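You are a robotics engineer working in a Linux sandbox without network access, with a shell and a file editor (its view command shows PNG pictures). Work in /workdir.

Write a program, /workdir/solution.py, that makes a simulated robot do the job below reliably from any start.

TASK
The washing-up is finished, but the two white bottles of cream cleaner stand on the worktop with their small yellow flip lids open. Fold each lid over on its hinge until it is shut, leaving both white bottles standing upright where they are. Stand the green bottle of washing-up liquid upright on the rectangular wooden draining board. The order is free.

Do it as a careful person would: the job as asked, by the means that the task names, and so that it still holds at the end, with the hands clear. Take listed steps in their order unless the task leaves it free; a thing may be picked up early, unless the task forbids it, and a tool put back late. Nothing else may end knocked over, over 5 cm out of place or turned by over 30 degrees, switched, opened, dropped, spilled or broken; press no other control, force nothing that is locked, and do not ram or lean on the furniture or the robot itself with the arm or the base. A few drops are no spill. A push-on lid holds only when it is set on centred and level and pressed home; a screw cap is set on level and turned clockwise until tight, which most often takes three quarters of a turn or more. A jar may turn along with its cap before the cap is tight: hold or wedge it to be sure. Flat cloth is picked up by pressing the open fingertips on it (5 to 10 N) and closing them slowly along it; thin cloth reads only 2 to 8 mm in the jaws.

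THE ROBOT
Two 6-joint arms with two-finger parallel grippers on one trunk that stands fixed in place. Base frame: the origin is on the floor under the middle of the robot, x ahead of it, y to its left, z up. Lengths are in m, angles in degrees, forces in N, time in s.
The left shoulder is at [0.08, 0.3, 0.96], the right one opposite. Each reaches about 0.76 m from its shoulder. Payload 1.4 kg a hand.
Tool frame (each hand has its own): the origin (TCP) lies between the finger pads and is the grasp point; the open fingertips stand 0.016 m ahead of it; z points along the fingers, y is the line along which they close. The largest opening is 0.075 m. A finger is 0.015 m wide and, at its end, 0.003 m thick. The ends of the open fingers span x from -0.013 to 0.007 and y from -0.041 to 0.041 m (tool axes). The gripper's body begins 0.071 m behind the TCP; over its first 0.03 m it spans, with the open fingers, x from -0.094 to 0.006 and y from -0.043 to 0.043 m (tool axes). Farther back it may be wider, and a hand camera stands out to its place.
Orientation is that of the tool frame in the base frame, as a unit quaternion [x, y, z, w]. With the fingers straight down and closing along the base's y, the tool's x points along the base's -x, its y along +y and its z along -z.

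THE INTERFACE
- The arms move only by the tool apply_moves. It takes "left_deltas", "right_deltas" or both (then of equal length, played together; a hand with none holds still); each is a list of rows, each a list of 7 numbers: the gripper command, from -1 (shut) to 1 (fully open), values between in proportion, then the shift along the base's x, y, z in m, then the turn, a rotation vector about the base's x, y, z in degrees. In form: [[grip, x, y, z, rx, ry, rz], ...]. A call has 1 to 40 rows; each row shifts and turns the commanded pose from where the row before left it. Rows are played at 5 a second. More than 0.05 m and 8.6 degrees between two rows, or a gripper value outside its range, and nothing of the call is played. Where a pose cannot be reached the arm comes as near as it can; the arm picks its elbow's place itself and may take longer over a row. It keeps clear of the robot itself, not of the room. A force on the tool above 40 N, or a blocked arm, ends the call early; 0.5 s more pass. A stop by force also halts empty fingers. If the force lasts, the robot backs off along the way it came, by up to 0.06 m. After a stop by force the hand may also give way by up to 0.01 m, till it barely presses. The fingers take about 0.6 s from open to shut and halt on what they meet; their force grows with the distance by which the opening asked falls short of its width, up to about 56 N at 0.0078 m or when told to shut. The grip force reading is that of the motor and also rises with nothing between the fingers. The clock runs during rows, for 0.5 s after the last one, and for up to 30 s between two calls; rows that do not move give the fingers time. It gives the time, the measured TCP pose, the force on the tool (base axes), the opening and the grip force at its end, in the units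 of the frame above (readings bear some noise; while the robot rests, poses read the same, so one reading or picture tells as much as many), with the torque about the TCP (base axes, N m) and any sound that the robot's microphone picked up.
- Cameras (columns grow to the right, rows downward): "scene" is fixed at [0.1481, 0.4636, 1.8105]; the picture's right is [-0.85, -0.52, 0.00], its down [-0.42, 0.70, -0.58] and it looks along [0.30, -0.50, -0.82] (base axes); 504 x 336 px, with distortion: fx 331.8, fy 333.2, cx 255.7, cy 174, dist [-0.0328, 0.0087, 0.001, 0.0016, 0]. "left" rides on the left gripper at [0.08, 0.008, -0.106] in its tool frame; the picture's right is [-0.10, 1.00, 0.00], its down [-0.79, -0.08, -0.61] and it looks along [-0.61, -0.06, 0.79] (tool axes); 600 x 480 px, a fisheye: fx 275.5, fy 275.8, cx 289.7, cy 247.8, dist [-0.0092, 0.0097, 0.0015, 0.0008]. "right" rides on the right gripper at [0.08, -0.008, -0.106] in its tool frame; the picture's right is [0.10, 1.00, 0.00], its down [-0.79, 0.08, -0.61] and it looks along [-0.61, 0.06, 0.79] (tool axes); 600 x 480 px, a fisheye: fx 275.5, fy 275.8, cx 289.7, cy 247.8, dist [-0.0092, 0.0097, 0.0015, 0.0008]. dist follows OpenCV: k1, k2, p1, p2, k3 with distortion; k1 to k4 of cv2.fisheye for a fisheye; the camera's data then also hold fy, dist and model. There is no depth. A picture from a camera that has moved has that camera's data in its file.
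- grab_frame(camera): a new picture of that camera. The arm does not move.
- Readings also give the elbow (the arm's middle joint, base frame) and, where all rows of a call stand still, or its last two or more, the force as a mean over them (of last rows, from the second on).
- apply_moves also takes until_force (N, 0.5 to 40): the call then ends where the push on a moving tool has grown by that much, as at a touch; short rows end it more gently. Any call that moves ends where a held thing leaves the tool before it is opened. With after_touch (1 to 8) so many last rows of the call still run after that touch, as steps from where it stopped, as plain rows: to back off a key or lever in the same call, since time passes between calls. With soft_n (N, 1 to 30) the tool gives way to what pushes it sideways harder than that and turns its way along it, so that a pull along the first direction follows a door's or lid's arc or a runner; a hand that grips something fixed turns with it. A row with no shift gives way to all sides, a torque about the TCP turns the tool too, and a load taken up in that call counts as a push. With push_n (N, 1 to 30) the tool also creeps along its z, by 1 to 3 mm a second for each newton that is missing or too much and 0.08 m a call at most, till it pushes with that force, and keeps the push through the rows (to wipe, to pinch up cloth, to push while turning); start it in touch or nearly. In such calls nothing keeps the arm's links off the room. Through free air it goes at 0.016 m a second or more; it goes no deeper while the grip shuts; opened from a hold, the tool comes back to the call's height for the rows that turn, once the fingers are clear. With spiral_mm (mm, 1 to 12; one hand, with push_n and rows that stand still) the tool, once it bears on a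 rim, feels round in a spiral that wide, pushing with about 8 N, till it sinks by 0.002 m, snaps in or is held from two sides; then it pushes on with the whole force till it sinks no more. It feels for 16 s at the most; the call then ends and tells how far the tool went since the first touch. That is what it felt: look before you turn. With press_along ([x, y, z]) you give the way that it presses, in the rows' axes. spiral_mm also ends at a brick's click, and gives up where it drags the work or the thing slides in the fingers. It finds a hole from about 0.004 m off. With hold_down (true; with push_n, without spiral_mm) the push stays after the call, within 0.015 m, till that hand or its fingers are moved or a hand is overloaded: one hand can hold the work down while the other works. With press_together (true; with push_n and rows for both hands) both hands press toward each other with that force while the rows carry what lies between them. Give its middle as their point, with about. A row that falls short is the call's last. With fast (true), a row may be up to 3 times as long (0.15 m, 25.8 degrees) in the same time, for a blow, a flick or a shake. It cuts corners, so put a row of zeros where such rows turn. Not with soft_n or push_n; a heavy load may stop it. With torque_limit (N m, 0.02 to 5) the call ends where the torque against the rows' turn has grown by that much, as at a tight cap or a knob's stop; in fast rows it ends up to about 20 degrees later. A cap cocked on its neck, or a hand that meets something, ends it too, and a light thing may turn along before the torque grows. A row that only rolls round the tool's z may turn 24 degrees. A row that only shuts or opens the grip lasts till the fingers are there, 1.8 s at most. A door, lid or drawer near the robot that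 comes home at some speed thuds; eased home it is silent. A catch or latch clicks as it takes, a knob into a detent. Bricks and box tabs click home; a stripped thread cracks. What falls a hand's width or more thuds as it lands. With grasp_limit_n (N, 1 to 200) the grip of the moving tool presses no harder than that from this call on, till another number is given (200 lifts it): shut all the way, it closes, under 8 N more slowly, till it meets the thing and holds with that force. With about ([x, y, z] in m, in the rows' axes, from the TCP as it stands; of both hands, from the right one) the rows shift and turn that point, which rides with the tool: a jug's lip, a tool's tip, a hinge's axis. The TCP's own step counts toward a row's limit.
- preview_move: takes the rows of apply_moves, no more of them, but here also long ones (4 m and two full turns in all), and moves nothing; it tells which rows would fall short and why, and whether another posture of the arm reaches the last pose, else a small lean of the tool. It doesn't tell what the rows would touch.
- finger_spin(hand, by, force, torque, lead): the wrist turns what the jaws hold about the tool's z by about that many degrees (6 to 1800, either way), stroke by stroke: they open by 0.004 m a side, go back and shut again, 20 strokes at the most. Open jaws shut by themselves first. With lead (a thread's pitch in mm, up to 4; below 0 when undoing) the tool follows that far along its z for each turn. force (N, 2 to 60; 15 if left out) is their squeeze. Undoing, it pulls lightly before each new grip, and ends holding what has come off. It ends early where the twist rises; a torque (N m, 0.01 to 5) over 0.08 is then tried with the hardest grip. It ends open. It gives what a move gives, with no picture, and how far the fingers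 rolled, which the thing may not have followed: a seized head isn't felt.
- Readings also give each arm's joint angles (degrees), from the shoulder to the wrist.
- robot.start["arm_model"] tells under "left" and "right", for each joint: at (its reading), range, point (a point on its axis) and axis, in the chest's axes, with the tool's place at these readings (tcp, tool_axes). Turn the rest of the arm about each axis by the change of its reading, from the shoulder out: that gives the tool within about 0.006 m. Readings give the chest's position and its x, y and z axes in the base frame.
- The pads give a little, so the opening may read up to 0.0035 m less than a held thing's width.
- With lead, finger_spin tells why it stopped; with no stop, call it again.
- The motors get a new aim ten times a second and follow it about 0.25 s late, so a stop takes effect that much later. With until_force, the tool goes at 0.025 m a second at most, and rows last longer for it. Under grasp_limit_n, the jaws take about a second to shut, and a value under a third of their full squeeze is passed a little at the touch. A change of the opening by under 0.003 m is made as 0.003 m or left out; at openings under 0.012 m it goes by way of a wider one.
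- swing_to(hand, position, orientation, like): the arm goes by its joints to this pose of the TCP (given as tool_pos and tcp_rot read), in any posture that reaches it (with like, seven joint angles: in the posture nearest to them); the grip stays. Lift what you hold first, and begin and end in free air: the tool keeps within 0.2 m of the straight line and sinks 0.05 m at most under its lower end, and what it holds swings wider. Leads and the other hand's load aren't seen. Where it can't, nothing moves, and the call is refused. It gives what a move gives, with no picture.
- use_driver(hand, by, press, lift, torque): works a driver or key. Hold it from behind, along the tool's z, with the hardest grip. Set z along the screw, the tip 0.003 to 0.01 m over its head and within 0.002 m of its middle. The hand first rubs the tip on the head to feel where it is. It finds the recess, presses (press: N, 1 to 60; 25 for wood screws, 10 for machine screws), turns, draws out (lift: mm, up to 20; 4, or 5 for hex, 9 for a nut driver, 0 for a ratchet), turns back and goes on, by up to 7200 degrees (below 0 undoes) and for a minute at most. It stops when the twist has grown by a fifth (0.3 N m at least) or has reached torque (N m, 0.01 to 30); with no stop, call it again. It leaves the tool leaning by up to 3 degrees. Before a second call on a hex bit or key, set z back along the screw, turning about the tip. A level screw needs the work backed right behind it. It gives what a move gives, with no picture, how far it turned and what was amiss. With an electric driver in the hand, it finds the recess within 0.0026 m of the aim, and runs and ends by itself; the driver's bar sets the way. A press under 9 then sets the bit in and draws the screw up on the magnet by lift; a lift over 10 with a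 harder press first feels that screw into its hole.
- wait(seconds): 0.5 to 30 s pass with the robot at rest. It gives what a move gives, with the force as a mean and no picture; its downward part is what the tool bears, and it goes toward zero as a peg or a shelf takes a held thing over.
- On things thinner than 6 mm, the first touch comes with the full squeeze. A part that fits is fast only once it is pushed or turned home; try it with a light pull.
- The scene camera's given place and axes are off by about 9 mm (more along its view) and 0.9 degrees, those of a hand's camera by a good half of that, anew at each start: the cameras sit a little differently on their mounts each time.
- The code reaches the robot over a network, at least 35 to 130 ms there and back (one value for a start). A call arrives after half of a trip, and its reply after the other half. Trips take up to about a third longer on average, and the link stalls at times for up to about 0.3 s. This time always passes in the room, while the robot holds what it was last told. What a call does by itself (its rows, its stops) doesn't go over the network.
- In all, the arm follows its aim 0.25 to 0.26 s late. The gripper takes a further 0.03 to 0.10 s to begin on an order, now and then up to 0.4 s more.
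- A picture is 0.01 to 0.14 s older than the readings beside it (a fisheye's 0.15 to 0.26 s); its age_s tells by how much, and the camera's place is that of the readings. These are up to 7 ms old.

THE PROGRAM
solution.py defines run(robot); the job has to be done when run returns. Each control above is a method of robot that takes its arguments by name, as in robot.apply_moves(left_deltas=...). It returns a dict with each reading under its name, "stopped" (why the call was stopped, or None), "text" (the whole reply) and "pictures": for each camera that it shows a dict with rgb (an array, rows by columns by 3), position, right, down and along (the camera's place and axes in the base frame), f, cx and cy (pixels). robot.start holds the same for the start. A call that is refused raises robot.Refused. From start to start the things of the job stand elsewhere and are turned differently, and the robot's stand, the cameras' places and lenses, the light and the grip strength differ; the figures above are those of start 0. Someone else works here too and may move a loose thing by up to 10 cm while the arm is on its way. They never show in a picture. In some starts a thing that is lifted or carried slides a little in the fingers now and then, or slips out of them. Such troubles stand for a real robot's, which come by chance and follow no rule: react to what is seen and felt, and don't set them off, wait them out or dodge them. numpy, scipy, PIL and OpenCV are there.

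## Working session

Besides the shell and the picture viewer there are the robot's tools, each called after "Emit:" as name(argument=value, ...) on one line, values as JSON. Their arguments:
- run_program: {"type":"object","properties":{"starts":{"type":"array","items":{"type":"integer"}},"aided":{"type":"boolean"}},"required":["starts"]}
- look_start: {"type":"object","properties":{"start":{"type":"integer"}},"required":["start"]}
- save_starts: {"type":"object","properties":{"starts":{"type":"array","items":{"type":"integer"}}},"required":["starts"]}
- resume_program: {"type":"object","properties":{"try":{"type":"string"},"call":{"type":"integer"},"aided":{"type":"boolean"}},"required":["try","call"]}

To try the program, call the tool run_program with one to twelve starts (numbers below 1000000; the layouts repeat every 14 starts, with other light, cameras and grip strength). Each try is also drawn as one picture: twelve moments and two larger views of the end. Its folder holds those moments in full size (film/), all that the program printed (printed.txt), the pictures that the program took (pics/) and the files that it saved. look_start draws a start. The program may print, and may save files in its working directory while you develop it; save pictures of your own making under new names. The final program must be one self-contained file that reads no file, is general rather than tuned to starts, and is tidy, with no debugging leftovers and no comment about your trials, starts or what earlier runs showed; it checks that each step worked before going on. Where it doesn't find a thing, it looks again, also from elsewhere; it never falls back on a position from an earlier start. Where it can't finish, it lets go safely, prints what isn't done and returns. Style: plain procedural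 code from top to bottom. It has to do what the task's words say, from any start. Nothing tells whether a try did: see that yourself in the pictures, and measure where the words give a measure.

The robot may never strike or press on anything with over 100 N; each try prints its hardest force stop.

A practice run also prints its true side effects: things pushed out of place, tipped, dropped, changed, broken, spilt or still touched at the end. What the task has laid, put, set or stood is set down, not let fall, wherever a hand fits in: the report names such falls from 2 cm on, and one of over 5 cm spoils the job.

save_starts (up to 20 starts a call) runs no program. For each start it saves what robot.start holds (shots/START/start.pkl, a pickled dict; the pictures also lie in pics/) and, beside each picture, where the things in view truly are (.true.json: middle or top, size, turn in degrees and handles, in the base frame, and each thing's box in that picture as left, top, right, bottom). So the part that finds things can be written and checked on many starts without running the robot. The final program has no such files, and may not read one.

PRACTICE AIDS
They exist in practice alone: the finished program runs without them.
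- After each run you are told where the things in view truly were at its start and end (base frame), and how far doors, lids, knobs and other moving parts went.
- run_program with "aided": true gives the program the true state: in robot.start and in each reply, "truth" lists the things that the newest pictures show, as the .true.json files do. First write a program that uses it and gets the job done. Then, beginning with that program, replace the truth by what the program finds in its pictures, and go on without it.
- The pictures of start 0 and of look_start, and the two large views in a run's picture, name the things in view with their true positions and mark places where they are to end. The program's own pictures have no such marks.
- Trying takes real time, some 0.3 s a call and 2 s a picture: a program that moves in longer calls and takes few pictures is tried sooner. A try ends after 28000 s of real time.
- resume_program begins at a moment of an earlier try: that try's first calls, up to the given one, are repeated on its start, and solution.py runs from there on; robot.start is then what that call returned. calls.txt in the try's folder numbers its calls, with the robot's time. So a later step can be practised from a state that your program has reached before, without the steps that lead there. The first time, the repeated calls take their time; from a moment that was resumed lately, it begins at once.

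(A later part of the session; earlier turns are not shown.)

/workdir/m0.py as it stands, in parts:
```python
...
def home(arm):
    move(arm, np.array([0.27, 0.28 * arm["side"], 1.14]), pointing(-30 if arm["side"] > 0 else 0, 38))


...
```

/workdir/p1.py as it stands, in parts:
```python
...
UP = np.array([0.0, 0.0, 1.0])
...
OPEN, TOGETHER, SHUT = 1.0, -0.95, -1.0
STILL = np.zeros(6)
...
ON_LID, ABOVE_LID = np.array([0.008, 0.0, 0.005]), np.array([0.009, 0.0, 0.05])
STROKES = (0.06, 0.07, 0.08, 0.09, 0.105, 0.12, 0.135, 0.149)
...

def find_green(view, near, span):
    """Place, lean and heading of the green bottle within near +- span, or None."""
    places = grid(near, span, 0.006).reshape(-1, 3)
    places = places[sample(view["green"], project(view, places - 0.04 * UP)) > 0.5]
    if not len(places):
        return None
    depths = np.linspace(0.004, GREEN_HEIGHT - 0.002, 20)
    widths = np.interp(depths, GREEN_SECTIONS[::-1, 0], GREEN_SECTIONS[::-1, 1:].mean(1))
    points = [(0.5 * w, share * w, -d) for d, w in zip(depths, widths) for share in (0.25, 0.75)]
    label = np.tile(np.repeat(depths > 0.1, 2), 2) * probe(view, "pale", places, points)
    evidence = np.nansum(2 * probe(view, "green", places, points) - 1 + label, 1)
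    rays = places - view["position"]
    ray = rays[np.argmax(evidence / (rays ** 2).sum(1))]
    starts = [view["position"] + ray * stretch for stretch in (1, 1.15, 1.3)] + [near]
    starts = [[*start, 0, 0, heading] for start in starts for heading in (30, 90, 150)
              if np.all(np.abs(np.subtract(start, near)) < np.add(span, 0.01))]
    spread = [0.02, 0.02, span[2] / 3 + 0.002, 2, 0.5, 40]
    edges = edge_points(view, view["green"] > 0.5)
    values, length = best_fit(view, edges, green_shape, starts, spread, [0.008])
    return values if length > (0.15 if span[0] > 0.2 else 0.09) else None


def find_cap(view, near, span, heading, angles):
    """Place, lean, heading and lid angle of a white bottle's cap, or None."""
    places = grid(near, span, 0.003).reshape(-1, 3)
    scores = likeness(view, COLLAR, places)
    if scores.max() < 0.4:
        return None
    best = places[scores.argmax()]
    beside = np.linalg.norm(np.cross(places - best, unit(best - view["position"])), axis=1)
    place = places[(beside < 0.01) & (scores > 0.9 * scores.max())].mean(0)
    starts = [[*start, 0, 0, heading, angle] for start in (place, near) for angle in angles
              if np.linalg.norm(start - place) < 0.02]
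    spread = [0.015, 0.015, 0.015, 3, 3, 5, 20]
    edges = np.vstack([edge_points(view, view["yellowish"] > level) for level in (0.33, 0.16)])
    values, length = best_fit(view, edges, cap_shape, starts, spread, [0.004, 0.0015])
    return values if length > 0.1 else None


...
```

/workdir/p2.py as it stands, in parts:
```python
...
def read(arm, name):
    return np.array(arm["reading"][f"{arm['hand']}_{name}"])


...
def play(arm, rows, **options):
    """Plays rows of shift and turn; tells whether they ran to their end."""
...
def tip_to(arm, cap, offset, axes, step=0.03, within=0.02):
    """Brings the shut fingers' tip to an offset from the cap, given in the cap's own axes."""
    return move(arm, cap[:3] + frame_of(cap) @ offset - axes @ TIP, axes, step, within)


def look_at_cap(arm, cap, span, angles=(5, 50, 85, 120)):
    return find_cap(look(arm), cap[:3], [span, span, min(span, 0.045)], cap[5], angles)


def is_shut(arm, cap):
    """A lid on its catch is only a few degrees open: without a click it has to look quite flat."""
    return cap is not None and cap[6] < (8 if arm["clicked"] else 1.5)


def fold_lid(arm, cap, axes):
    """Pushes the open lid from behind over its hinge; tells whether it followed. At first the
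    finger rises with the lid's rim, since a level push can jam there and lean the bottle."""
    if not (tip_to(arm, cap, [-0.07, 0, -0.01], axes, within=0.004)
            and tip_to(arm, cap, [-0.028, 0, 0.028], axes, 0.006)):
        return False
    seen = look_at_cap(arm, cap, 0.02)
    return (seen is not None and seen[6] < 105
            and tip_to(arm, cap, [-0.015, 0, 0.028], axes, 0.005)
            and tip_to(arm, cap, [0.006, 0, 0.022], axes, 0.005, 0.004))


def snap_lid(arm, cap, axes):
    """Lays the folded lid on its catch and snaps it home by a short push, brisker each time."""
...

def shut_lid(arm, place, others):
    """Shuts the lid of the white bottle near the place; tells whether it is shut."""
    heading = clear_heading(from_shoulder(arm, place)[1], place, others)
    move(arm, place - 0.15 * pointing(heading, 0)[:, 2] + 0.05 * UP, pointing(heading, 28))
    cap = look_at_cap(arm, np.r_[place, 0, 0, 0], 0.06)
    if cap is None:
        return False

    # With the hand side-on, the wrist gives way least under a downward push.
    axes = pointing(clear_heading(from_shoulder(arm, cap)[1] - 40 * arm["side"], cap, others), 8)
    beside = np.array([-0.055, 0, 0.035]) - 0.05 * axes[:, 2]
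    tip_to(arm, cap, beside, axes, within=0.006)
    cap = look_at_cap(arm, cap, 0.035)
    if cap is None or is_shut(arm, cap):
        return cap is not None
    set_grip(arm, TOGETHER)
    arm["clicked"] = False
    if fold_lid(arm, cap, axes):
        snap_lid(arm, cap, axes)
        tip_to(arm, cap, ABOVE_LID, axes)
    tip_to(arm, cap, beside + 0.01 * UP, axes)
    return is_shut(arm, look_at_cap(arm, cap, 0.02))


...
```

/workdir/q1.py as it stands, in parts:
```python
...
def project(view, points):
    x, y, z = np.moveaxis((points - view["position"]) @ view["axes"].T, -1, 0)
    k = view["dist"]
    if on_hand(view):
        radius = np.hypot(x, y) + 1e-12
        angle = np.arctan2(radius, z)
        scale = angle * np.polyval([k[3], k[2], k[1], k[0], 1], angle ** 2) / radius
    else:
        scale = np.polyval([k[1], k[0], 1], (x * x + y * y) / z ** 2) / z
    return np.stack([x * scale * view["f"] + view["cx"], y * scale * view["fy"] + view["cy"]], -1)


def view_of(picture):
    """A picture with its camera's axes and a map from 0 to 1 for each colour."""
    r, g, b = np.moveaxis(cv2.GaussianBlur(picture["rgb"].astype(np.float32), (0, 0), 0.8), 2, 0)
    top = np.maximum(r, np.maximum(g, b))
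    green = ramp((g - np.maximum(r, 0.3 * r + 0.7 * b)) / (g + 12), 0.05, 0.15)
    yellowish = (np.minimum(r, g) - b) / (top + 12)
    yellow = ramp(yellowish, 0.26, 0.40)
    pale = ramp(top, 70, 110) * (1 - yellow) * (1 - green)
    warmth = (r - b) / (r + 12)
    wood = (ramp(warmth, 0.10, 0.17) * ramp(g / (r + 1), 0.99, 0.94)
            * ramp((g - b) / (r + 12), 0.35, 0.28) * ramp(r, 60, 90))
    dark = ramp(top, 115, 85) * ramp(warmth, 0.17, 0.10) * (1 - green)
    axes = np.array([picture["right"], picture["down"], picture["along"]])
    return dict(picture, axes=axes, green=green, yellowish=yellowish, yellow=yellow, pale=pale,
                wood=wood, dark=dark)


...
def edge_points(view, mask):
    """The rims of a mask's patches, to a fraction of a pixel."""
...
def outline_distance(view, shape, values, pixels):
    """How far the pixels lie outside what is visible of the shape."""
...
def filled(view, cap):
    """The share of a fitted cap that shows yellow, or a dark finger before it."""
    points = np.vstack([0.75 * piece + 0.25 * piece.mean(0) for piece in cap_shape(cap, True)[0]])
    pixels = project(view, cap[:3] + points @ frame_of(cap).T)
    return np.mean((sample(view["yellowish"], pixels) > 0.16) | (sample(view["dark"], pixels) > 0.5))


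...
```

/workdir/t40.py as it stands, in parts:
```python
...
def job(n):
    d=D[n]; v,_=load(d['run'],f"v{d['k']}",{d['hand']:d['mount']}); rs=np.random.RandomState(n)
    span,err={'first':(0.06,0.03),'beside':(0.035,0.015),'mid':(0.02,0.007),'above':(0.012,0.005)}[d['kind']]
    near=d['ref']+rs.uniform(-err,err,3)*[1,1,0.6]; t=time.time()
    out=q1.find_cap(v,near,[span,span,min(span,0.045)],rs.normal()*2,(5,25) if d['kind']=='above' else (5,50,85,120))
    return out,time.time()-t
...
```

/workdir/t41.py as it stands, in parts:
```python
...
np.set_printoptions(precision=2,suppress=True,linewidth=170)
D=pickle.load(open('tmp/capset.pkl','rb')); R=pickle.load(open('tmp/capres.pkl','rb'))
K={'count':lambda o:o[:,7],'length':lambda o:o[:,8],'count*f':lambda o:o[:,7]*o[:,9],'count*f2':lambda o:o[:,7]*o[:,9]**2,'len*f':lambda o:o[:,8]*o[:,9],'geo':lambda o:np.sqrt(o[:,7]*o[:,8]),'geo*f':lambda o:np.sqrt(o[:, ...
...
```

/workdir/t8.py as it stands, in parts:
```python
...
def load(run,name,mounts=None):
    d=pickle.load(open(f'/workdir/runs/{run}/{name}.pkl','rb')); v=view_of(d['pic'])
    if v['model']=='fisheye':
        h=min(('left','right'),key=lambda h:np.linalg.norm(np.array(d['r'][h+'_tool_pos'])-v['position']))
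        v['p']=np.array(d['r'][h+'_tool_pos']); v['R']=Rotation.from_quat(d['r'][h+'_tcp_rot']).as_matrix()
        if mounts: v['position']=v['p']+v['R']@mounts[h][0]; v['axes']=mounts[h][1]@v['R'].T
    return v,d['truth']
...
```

```bash
cd /workdir; cat > t42.py <<'E'
from t14 import *
import q1
D=pickle.load(open('tmp/capset.pkl','rb')); R=pickle.load(open('tmp/capres.pkl','rb'))
for d,(o,t) in zip(D,R):
    if d['run']=='036_start78' and d['k']>55 or (d['run'],d['k'])==('036_start86',65):
        v,_=load(d['run'],f"v{d['k']}",{d['hand']:d['mount']}); x=d['old']
        edges=np.vstack([edge_points(v, v["yellowish"] > level) for level in (0.33, 0.16)])
        n=np.sum(np.abs(outline_distance(v,cap_shape,x,edges))<1.5)
        b=o[o[:,8].argmax()]
        print(d['k'],d['kind'],np.round((x[:3]-d['ref'])*1000),'len %.2f filled %.2f'%(n*np.linalg.norm(x[:3]-v['position'])/v['f'],q1.filled(v,x)),'| new',np.round((b[:3]-d['ref'])*1000),b[6:10])
for kind in ('first','beside','mid','above'):
  for op in (0,1):
    L=[o[o[:,8].argmax()][8] for d,(o,t) in zip(D,R) if d['kind']==kind and (d['angle']>45)==op]
    if L: print(kind,'open' if op else 'shut',len(L),np.sort(L)[:6])
E
OMP_NUM_THREADS=1 python3 t42.py
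```

```text
58 first [-37. -27.   9.] len 0.18 filled 0.80 | new [6. 4. 1.] [120.4948 247.       0.2455   1.    ]
60 beside [-20. -45.   4.] len 0.13 filled 0.52 | new [ 3.  5. -3.] [118.857  367.       0.3151   1.    ]
65 beside [-25. -34.  -4.] len 0.14 filled 0.59 | new [ 4.  5. -0.] [118.9935 430.       0.2975   1.    ]
70 beside [ -9. -30.   2.] len 0.12 filled 0.44 | new [ 2. -2.  0.] [120.9922 402.       0.2462   0.9844]
73 beside [ -6. -14.  -1.] len 0.21 filled 0.87 | new [ 4.  5. -1.] [117.5665 343.       0.308    1.    ]
86 first [-41. -31.  12.] len 0.17 filled 0.79 | new [6. 4. 4.] [120.262  252.       0.2609   1.    ]
88 beside [-4. -3. -2.] len 0.23 filled 0.92 | new [ 3.  4. -3.] [119.0115 357.       0.3179   1.    ]
93 mid [3. 4. 0.] len 0.23 filled 0.93 | new [3. 4. 0.] [ 99.4665 423.       0.2275   0.9297]
99 above [2. 7. 2.] len 0.19 filled 1.00 | new [2. 7. 3.] [  6.8171 386.       0.189    1.    ]
105 beside [0. 0. 0.] len 0.19 filled 1.00 | new [-0. -0.  1.] [ -2.913  265.       0.1946   1.    ]
65 above [ 2. -1. -5.] len 0.22 filled 1.00 | new [-3. -7. -5.] [  7.0664 420.       0.1604   0.9531]
first shut 1 [0.2241]
first open 89 [0.2413 0.2455 0.2601 0.2609 0.266  0.2684]
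beside shut 90 [0.15   0.1656 0.1659 0.1741 0.1821 0.1823]
beside open 92 [0.2462 0.2752 0.276  0.2762 0.2785 0.2815]
mid open 22 [0.1948 0.2013 0.2037 0.2153 0.2186 0.2252]
above shut 129 [0.156  0.1595 0.1604 0.1619 0.1688 0.172 ]
above open 2 [0.2164 0.2194]
```

```bash
cd /workdir; python3 - <<'E'
def rep(s,a,b):
    assert s.count(a)==1,a
    return s.replace(a,b)
s=open('p1.py').read()
s=rep(s,'''def find_green(view, near, span):''','''def seeds(view, place, near, span):
    """Places within near +- span to fit from. A thing that merges with what is behind it looks
    too big, so it may lie farther along its ray than it seems."""
    ray = place - view["position"]
    places = [place, place + 0.15 * ray, place + 0.3 * ray, np.array(near)]
    return [place for place in places if np.all(np.abs(place - near) < np.add(span, 0.01))]


def find_green(view, near, span):''')
s=rep(s,'''    rays = places - view["position"]
    ray = rays[np.argmax(evidence / (rays ** 2).sum(1))]
    starts = [view["position"] + ray * stretch for stretch in (1, 1.15, 1.3)] + [near]
    starts = [[*start, 0, 0, heading] for start in starts for heading in (30, 90, 150)
              if np.all(np.abs(np.subtract(start, near)) < np.add(span, 0.01))]
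''','''    place = places[np.argmax(evidence / ((places - view["position"]) ** 2).sum(1))]
    starts = [[*seed, 0, 0, heading] for seed in seeds(view, place, near, span)
              for heading in (30, 90, 150)]
''')
s=rep(s,'''    starts = [[*start, 0, 0, heading, angle] for start in (place, near) for angle in angles
              if np.linalg.norm(start - place) < 0.02]
''','''    starts = [[*seed, 0, 0, heading, angle] for seed in seeds(view, place, near, span)
              for angle in angles]
''')
s=rep(s,"    return values if length > 0.1 else None","    return values if length > np.interp(values[6], (0, 120), (0.12, 0.2)) else None")
open('p1.py','w').write(s)
E
cat > t40.py <<'E'
from t14 import *
import multiprocessing as mp, p1
D=pickle.load(open('tmp/capset.pkl','rb'))
def job(n):
    d=D[n]; v,_=load(d['run'],f"v{d['k']}",{d['hand']:d['mount']}); rs=np.random.RandomState(n+int(sys.argv[1]))
    kind='mid' if d['kind']=='above' and d['angle']>45 else d['kind']
    span,err={'first':(0.06,0.04),'beside':(0.035,0.018),'mid':(0.02,0.008),'above':(0.012,0.006)}[kind]
    near=d['ref']+rs.uniform(-err,err,3)*[1,1,0.6]
    x=p1.find_cap(v,near,[span,span,min(span,0.045)],rs.normal()*2,(5,25) if kind=='above' else (5,50,85,120))
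    if x is None: return '%s %d %s %s None'%(d['run'],d['k'],kind,d['angle'])
    e=np.linalg.norm(x[:3]-d['ref'])*1000; a=abs(x[6]-d['angle'])
    lim={'first':25,'beside':8 if d['angle']>20 else 25,'mid':15,'above':9}[kind]
    if e>lim or a>(15 if d['angle']>20 else 7): return '%s %d %s %s %s %s'%(d['run'],d['k'],kind,d['angle'],np.round((x[:3]-d['ref'])*1000),x[3:])
if __name__=='__main__':
    with mp.Pool(2) as p: R=p.map(job,range(len(D)),4)
    print(len(R)); print('\n'.join(r for r in R if r))
E
time OMP_NUM_THREADS=1 python3 t40.py 1000; OMP_NUM_THREADS=1 python3 t40.py 2000
```

```text
425
021_start14 207 beside 31.8 [-1. -5.  1.] [-2.3609 -4.3111 -0.1832  3.9249]
021_start26 107 above 8.3 [-13. -14.  -0.] [11.6341 -4.9715 -1.6851  1.3338]
027_start41 65 above 5.0 [-9. -4.  1.] [ 3.5188 -0.8085  5.4754  7.679 ]
036_start78 93 mid 101.1 None
425
021_start14 192 beside 31.8 None
027_start40 64 above 5.2 [-0.  2.  5.] [ 6.7523  0.4171 23.8897 12.5292]
027_start50 94 beside -0.0 None
036_start78 65 beside 120.0 None
real	2m14.231s
user	4m22.511s
sys	0m2.431s
```

```bash
cd /workdir; cat > t43.py <<'E'
import pickle,numpy as np
np.set_printoptions(precision=1,suppress=True,linewidth=170)
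D=pickle.load(open('tmp/capset.pkl','rb')); D=[d for d in D if d['run'][:3]=='036']
A=[]
for a,b,c in zip(D,D[1:],D[2:]):
    if a['kind']=='beside' and a['angle']==120 and 60<b['angle']<110 and c['kind']=='above':
        A.append(np.r_[a['old'][:3]-c['old'][:3],b['old'][:3]-c['old'][:3]]*1000); print(a['run'],a['hand'][0],A[-1][:3],A[-1][3:])
print(np.mean(A,0),np.std(A,0))
E
python3 t43.py
```

```text
036_start78 l [-1.1  3.4  3.4] [-0.6 -1.9  2.3]
036_start78 r [ -6.3 -10.4  -4.4] [ 0.7 -3.  -2.4]
036_start79 l [ 1.3  1.3 -0.3] [0.8 0.  1. ]
036_start79 r [0.7 1.6 2.1] [-0.9 -1.4  0.9]
036_start80 l [1.8 1.5 4.1] [-0.4 -1.2  4.3]
036_start80 r [ 2.1  2.4 -0.7] [-0.6 -1.   1.2]
036_start81 l [-2.5  0.2 -0.7] [-0.2 -1.4  0.1]
036_start81 l [-1.6 -0.6 -0.6] [-0.8 -0.5 -1.4]
036_start82 l [ 1.2 -1.5  4.5] [-1.5 -0.5  2.9]
036_start82 r [ 0.3 -2.4 -2.4] [-0.1 -1.9 -0.9]
036_start83 l [-0.5 -3.4  0.1] [-0.2 -0.9  0.3]
036_start83 r [ 2.   2.5 -2. ] [ 0.9  0.9 -2.3]
036_start84 l [ 1.5 -0.4  2. ] [-0.6 -3.4  1.7]
036_start84 r [2.2 1.1 6.7] [-3.  -0.6  4.8]
036_start85 l [ 0.  -2.9 -9.6] [ 1.5 -2.8 -6.9]
036_start85 r [-0.9  3.7  2.3] [-0.8  0.7  1.7]
036_start86 l [2.  1.4 3.4] [-0.8  1.8  2.5]
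036_start86 r [0.9 0.8 6.9] [-3.9  0.5  3.9]
036_start87 l [-0.9  4.5  0.6] [-1.1 -0.6 -0.2]
036_start87 l [0.2 0.5 1.2] [-1.4  0.7 -0.1]
036_start88 l [2.8 2.  3.6] [-2.  -0.5  2.8]
036_start88 r [ 0.6 -0.4  5.9] [-1.4 -2.5  3.5]
036_start89 l [-0.1 -2.6  2.7] [-1.4 -2.5  2. ]
036_start89 r [ 2.  -1.  -2.5] [-0.5 -1.7 -1.9]
[ 0.3  0.1  1.1 -0.8 -1.   0.8] [1.9 3.  3.7 1.2 1.3 2.6]
```

```bash
cd /workdir; python3 - <<'E'
def rep(s,a,b):
    assert s.count(a)==1,a
    return s.replace(a,b)
s=open('p1.py').read()
s=rep(s,"    return values if length > np.interp(values[6], (0, 120), (0.12, 0.2)) else None","    return values if length > (0.2 if values[6] > 110 else 0.12) else None")
open('p1.py','w').write(s)
s=open('p2.py').read()
a=s.index('def fold_lid'); b=s.index('def shut_lid(')
s=s[:a]+'''def raise_lid(arm, cap, axes):
    """Pushes the open lid upright from behind; gives the cap as then seen, or None if the lid did
    not follow. The finger rises with the rim, since a level push can jam and lean the bottle."""
    if not (tip_to(arm, cap, [-0.07, 0, -0.01], axes, within=0.004)
            and tip_to(arm, cap, [-0.028, 0, 0.028], axes, 0.006)):
        return None
    seen = look_at_cap(arm, cap, 0.02)
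    return np.r_[seen[:3], cap[3:]] if seen is not None and seen[6] < 105 else None


def press_lid(arm, cap, axes):
    """Folds the upright lid onto its catch and snaps it home by a short push, brisker each time."""
    tip_to(arm, cap, [-0.015, 0, 0.028], axes, 0.005)
    tip_to(arm, cap, [0.006, 0, 0.022], axes, 0.005, 0.004)
    for stroke in STROKES:
        tip_to(arm, cap, ON_LID, axes, 0.006)
        tip_to(arm, cap, ABOVE_LID, axes, within=0.008)
        seen = look_at_cap(arm, cap, 0.012, (5, 25))
        if seen is None or is_shut(arm, seen) or seen[6] > 45:
            return
        cap = np.r_[np.clip(seen[:3], cap[:3] - 0.004, cap[:3] + 0.004), cap[3:]]
        if tip_to(arm, cap, ABOVE_LID, axes, within=0.003):
            down = np.r_[-stroke * UP, 0, 0, 0]
            play(arm, [down, STILL, -down], fast=True)
        if arm["clicked"]:
            return


'''+s[b:]
s=rep(s,'''    if fold_lid(arm, cap, axes):
        snap_lid(arm, cap, axes)
        tip_to(arm, cap, ABOVE_LID, axes)
''','''    raised = raise_lid(arm, cap, axes)
    if raised is not None:
        press_lid(arm, raised, axes)
        tip_to(arm, raised, ABOVE_LID, axes)
''')
open('p2.py','w').write(s)
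E
cat p1.py p2.py | awk 'length>100{print NR": "length": "$0}'; cat p1.py p2.py dbg.py > solution.py; cp solution.py v037.py; OMP_NUM_THREADS=1 python3 smoke.py 036_start88; OMP_NUM_THREADS=1 python3 smoke.py 036_start82
```

```text
r8 s9 l10 r12 r14 r16 r19 r22 r30 s31 l32 r34 l37 l39 l43 l49 l54 r58 r60 r65 r70 r75 
smoke done 51 moves
r8 s9 l10 r12 r14 r16 r19 r27 s28 l29 r31 l34 l36 l41 l46 l51 r55 r57 r62 r73 r78 
smoke done 50 moves
```

```bash
cd /workdir; cat p1.py p2.py > solution.py; python3 -m pyflakes solution.py 2>&1 | head; wc solution.py; sed -n 1,56p solution.py; sed -n '/^def seeds/,/^def aimed/p' solution.py
```

```text
python3.13: No module named pyflakes
  665  3997 30261 solution.py
"""Stands the washing-up liquid on the draining board and shuts the two flip lids."""
import cv2
import numpy as np
from scipy.ndimage import map_coordinates
from scipy.spatial import ConvexHull
from scipy.spatial.transform import Rotation

UP = np.array([0.0, 0.0, 1.0])
WORKTOP = 0.90
BOARD = np.array([0.34, 0.20, 0.02])
BOARD_TOP = WORKTOP + BOARD[2]

# A bottle's place is the middle of the top of its neck (green) or of its collar (white).
GREEN_HEIGHT = 0.196
WHITE_HEIGHT = 0.205
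CAP_RADIUS = 0.0191
HINGE = np.array([-0.02, 0.0, 0.002])

# Sections through the green bottle: depth below its place, half width, half thickness.
GREEN_SECTIONS = np.array([
    [0.196, 0.0317, 0.0194], [0.193, 0.0382, 0.0244], [0.166, 0.0396, 0.0250],
    [0.146, 0.0373, 0.0213], [0.123, 0.0342, 0.0195], [0.096, 0.0392, 0.0249],
    [0.081, 0.0396, 0.0246], [0.066, 0.0377, 0.0240], [0.046, 0.0290, 0.0188],
    [0.026, 0.0199, 0.0162], [0.011, 0.0133, 0.0129], [0.000, 0.0116, 0.0120]])

# Outline of a finger as its hand's camera sees it, in tool axes from the pad's face.
FINGER = np.array([
    [-0.0395, 0.0, -0.03], [-0.0057, 0.0, 0.0175], [0.0069, 0.0, 0.016],
    [0.0069, 0.0024, 0.016], [0.0084, 0.0062, -0.0126], [0.0084, 0.0177, -0.04]])

# What a white bottle shows: (colour, present or not, weight, points). A point is given from
# the bottle's place as (toward the camera, sideways, up) and is mirrored to the other side.
COLLAR = [
    ("yellow", True, 1.0, [(.018, .004, -.004), (.018, .004, -.011),
                           (.012, .015, -.004), (.012, .015, -.011)]),
    ("yellow", False, 1.0, [(0, .023, -.005), (0, .023, -.011), (0, .028, -.011)]),
    ("pale", True, 1.0, [(.018, .004, -.019), (.013, .012, -.021), (.02, .008, -.03)])]
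BODY = [
    ("pale", True, 0.8, [(.02, .012, -.05), (.02, .012, -.1), (.02, .012, -.14)]),
    ("pale", True, 0.5, [(.022, .01, -.196)]),
    ("pale", False, 0.3, [(.045, .01, -.21)])]

OPEN, TOGETHER, SHUT = 1.0, -0.95, -1.0
STILL = np.zeros(6)
TIP = np.array([0.007, 0.0, 0.016])
LOOKOUTS = [(-0.2, 5), (-0.27, 12), (-0.12, -5)]    # the right hand's y and heading
# Where the green bottle may stand, best first: along and across the board from its middle.
SPOTS = [(0.09, 0.01), (0.09, 0.025), (0.1, 0.04), (0.115, 0.05)]
LIFT = 0.048
SAG, DROOP = 0.062, 10.5    # how far the arm sinks and the wrist dips under the green bottle
ON_LID, ABOVE_LID = np.array([0.008, 0.0, 0.005]), np.array([0.009, 0.0, 0.05])
STROKES = (0.06, 0.07, 0.08, 0.09, 0.105, 0.12, 0.135, 0.149)


# ---------------------------------------------------------------- pictures

def seeds(view, place, near, span):
    """Places within near +- span to fit from. A thing that merges with what is behind it looks
    too big, so it may lie farther along its ray than it seems."""
    ray = place - view["position"]
    places = [place, place + 0.15 * ray, place + 0.3 * ray, np.array(near)]
    return [place for place in places if np.all(np.abs(place - near) < np.add(span, 0.01))]


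def find_green(view, near, span):
    """Place, lean and heading of the green bottle within near +- span, or None."""
    places = grid(near, span, 0.006).reshape(-1, 3)
    places = places[sample(view["green"], project(view, places - 0.04 * UP)) > 0.5]
    if not len(places):
        return None
    depths = np.linspace(0.004, GREEN_HEIGHT - 0.002, 20)
    widths = np.interp(depths, GREEN_SECTIONS[::-1, 0], GREEN_SECTIONS[::-1, 1:].mean(1))
    points = [(0.5 * w, share * w, -d) for d, w in zip(depths, widths) for share in (0.25, 0.75)]
    label = np.tile(np.repeat(depths > 0.1, 2), 2) * probe(view, "pale", places, points)
    evidence = np.nansum(2 * probe(view, "green", places, points) - 1 + label, 1)
    place = places[np.argmax(evidence / ((places - view["position"]) ** 2).sum(1))]
    starts = [[*seed, 0, 0, heading] for seed in seeds(view, place, near, span)
              for heading in (30, 90, 150)]
    spread = [0.02, 0.02, span[2] / 3 + 0.002, 2, 0.5, 40]
    edges = edge_points(view, view["green"] > 0.5)
    values, length = best_fit(view, edges, green_shape, starts, spread, [0.008])
    return values if length > (0.15 if span[0] > 0.2 else 0.09) else None


def find_cap(view, near, span, heading, angles):
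    """Place, lean, heading and lid angle of a white bottle's cap, or None."""
    places = grid(near, span, 0.003).reshape(-1, 3)
    scores = likeness(view, COLLAR, places)
    if scores.max() < 0.4:
        return None
    best = places[scores.argmax()]
    beside = np.linalg.norm(np.cross(places - best, unit(best - view["position"])), axis=1)
    place = places[(beside < 0.01) & (scores > 0.9 * scores.max())].mean(0)
    starts = [[*seed, 0, 0, heading, angle] for seed in seeds(view, place, near, span)
              for angle in angles]
    spread = [0.015, 0.015, 0.015, 3, 3, 5, 20]
    edges = np.vstack([edge_points(view, view["yellowish"] > level) for level in (0.33, 0.16)])
    values, length = best_fit(view, edges, cap_shape, starts, spread, [0.004, 0.0015])
    return values if length > (0.2 if values[6] > 110 else 0.12) else None


def aimed(view, seen, true):
```

```bash
cd /workdir; python3 - <<'E'
def rep(s,a,b):
    assert s.count(a)==1,a
    return s.replace(a,b)
s=open('p1.py').read()
a=s.index('OPEN, TOGETHER'); b=s.index('\n\n# -----')
s=s[:a]+'''OPEN, TOGETHER, SHUT = 1.0, -0.95, -1.0
STILL = np.zeros(6)
TIP = np.array([0.007, 0.0, 0.016])                 # the lower corner of the shut fingers
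LOOKOUTS = [(-0.2, 5), (-0.27, 12), (-0.12, -5)]    # the right hand's y and heading in a survey

# Where the green bottle may stand, best first: along and across the board from its middle.
SPOTS = [(0.09, 0.01), (0.09, 0.025), (0.1, 0.04), (0.115, 0.05)]
LIFT = 0.048                # how high it is carried
SAG, DROOP = 0.062, 10.5    # how far the arm sinks and the wrist dips under it

# Places of the fingertip in a cap's axes, and the lengths of the pushes that snap its lid home.
ON_LID, ABOVE_LID = np.array([0.008, 0.0, 0.005]), np.array([0.009, 0.0, 0.05])
STROKES = (0.06, 0.07, 0.08, 0.09, 0.105, 0.12, 0.135, 0.149)
'''+s[b:]
open('p1.py','w').write(s)
s=open('p2.py').read()
s=rep(s,'''    tip_to(arm, cap, [-0.015, 0, 0.028], axes, 0.005)
    tip_to(arm, cap, [0.006, 0, 0.022], axes, 0.005, 0.004)
    for stroke''','''    if not (tip_to(arm, cap, [-0.015, 0, 0.028], axes, 0.005)
            and tip_to(arm, cap, [0.006, 0, 0.022], axes, 0.005, 0.004)):
        return
    for stroke''')
open('p2.py','w').write(s)
E
cat p1.py p2.py > solution.py; cp solution.py v038.py; awk 'length>100{print NR": "length": "$0}' solution.py; OMP_NUM_THREADS=1 python3 smoke.py 036_start85; sed -n 42,62p solution.py
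```

```text
r8 s9 l10 r12 r14 r16 r19 r27 s28 l29 r31 l34 l36 l40 l51 l56 r60 r63 r67 r72 r77 
smoke done 50 moves

OPEN, TOGETHER, SHUT = 1.0, -0.95, -1.0
STILL = np.zeros(6)
TIP = np.array([0.007, 0.0, 0.016])                 # the lower corner of the shut fingers
LOOKOUTS = [(-0.2, 5), (-0.27, 12), (-0.12, -5)]    # the right hand's y and heading in a survey

# Where the green bottle may stand, best first: along and across the board from its middle.
SPOTS = [(0.09, 0.01), (0.09, 0.025), (0.1, 0.04), (0.115, 0.05)]
LIFT = 0.048                # how high it is carried
SAG, DROOP = 0.062, 10.5    # how far the arm sinks and the wrist dips under it

# Places of the fingertip in a cap's axes, and the lengths of the pushes that snap its lid home.
ON_LID, ABOVE_LID = np.array([0.008, 0.0, 0.005]), np.array([0.009, 0.0, 0.05])
STROKES = (0.06, 0.07, 0.08, 0.09, 0.105, 0.12, 0.135, 0.149)


# ---------------------------------------------------------------- pictures

def unit(vectors):
    return vectors / (np.linalg.norm(vectors, axis=-1, keepdims=True) + 1e-12)
```

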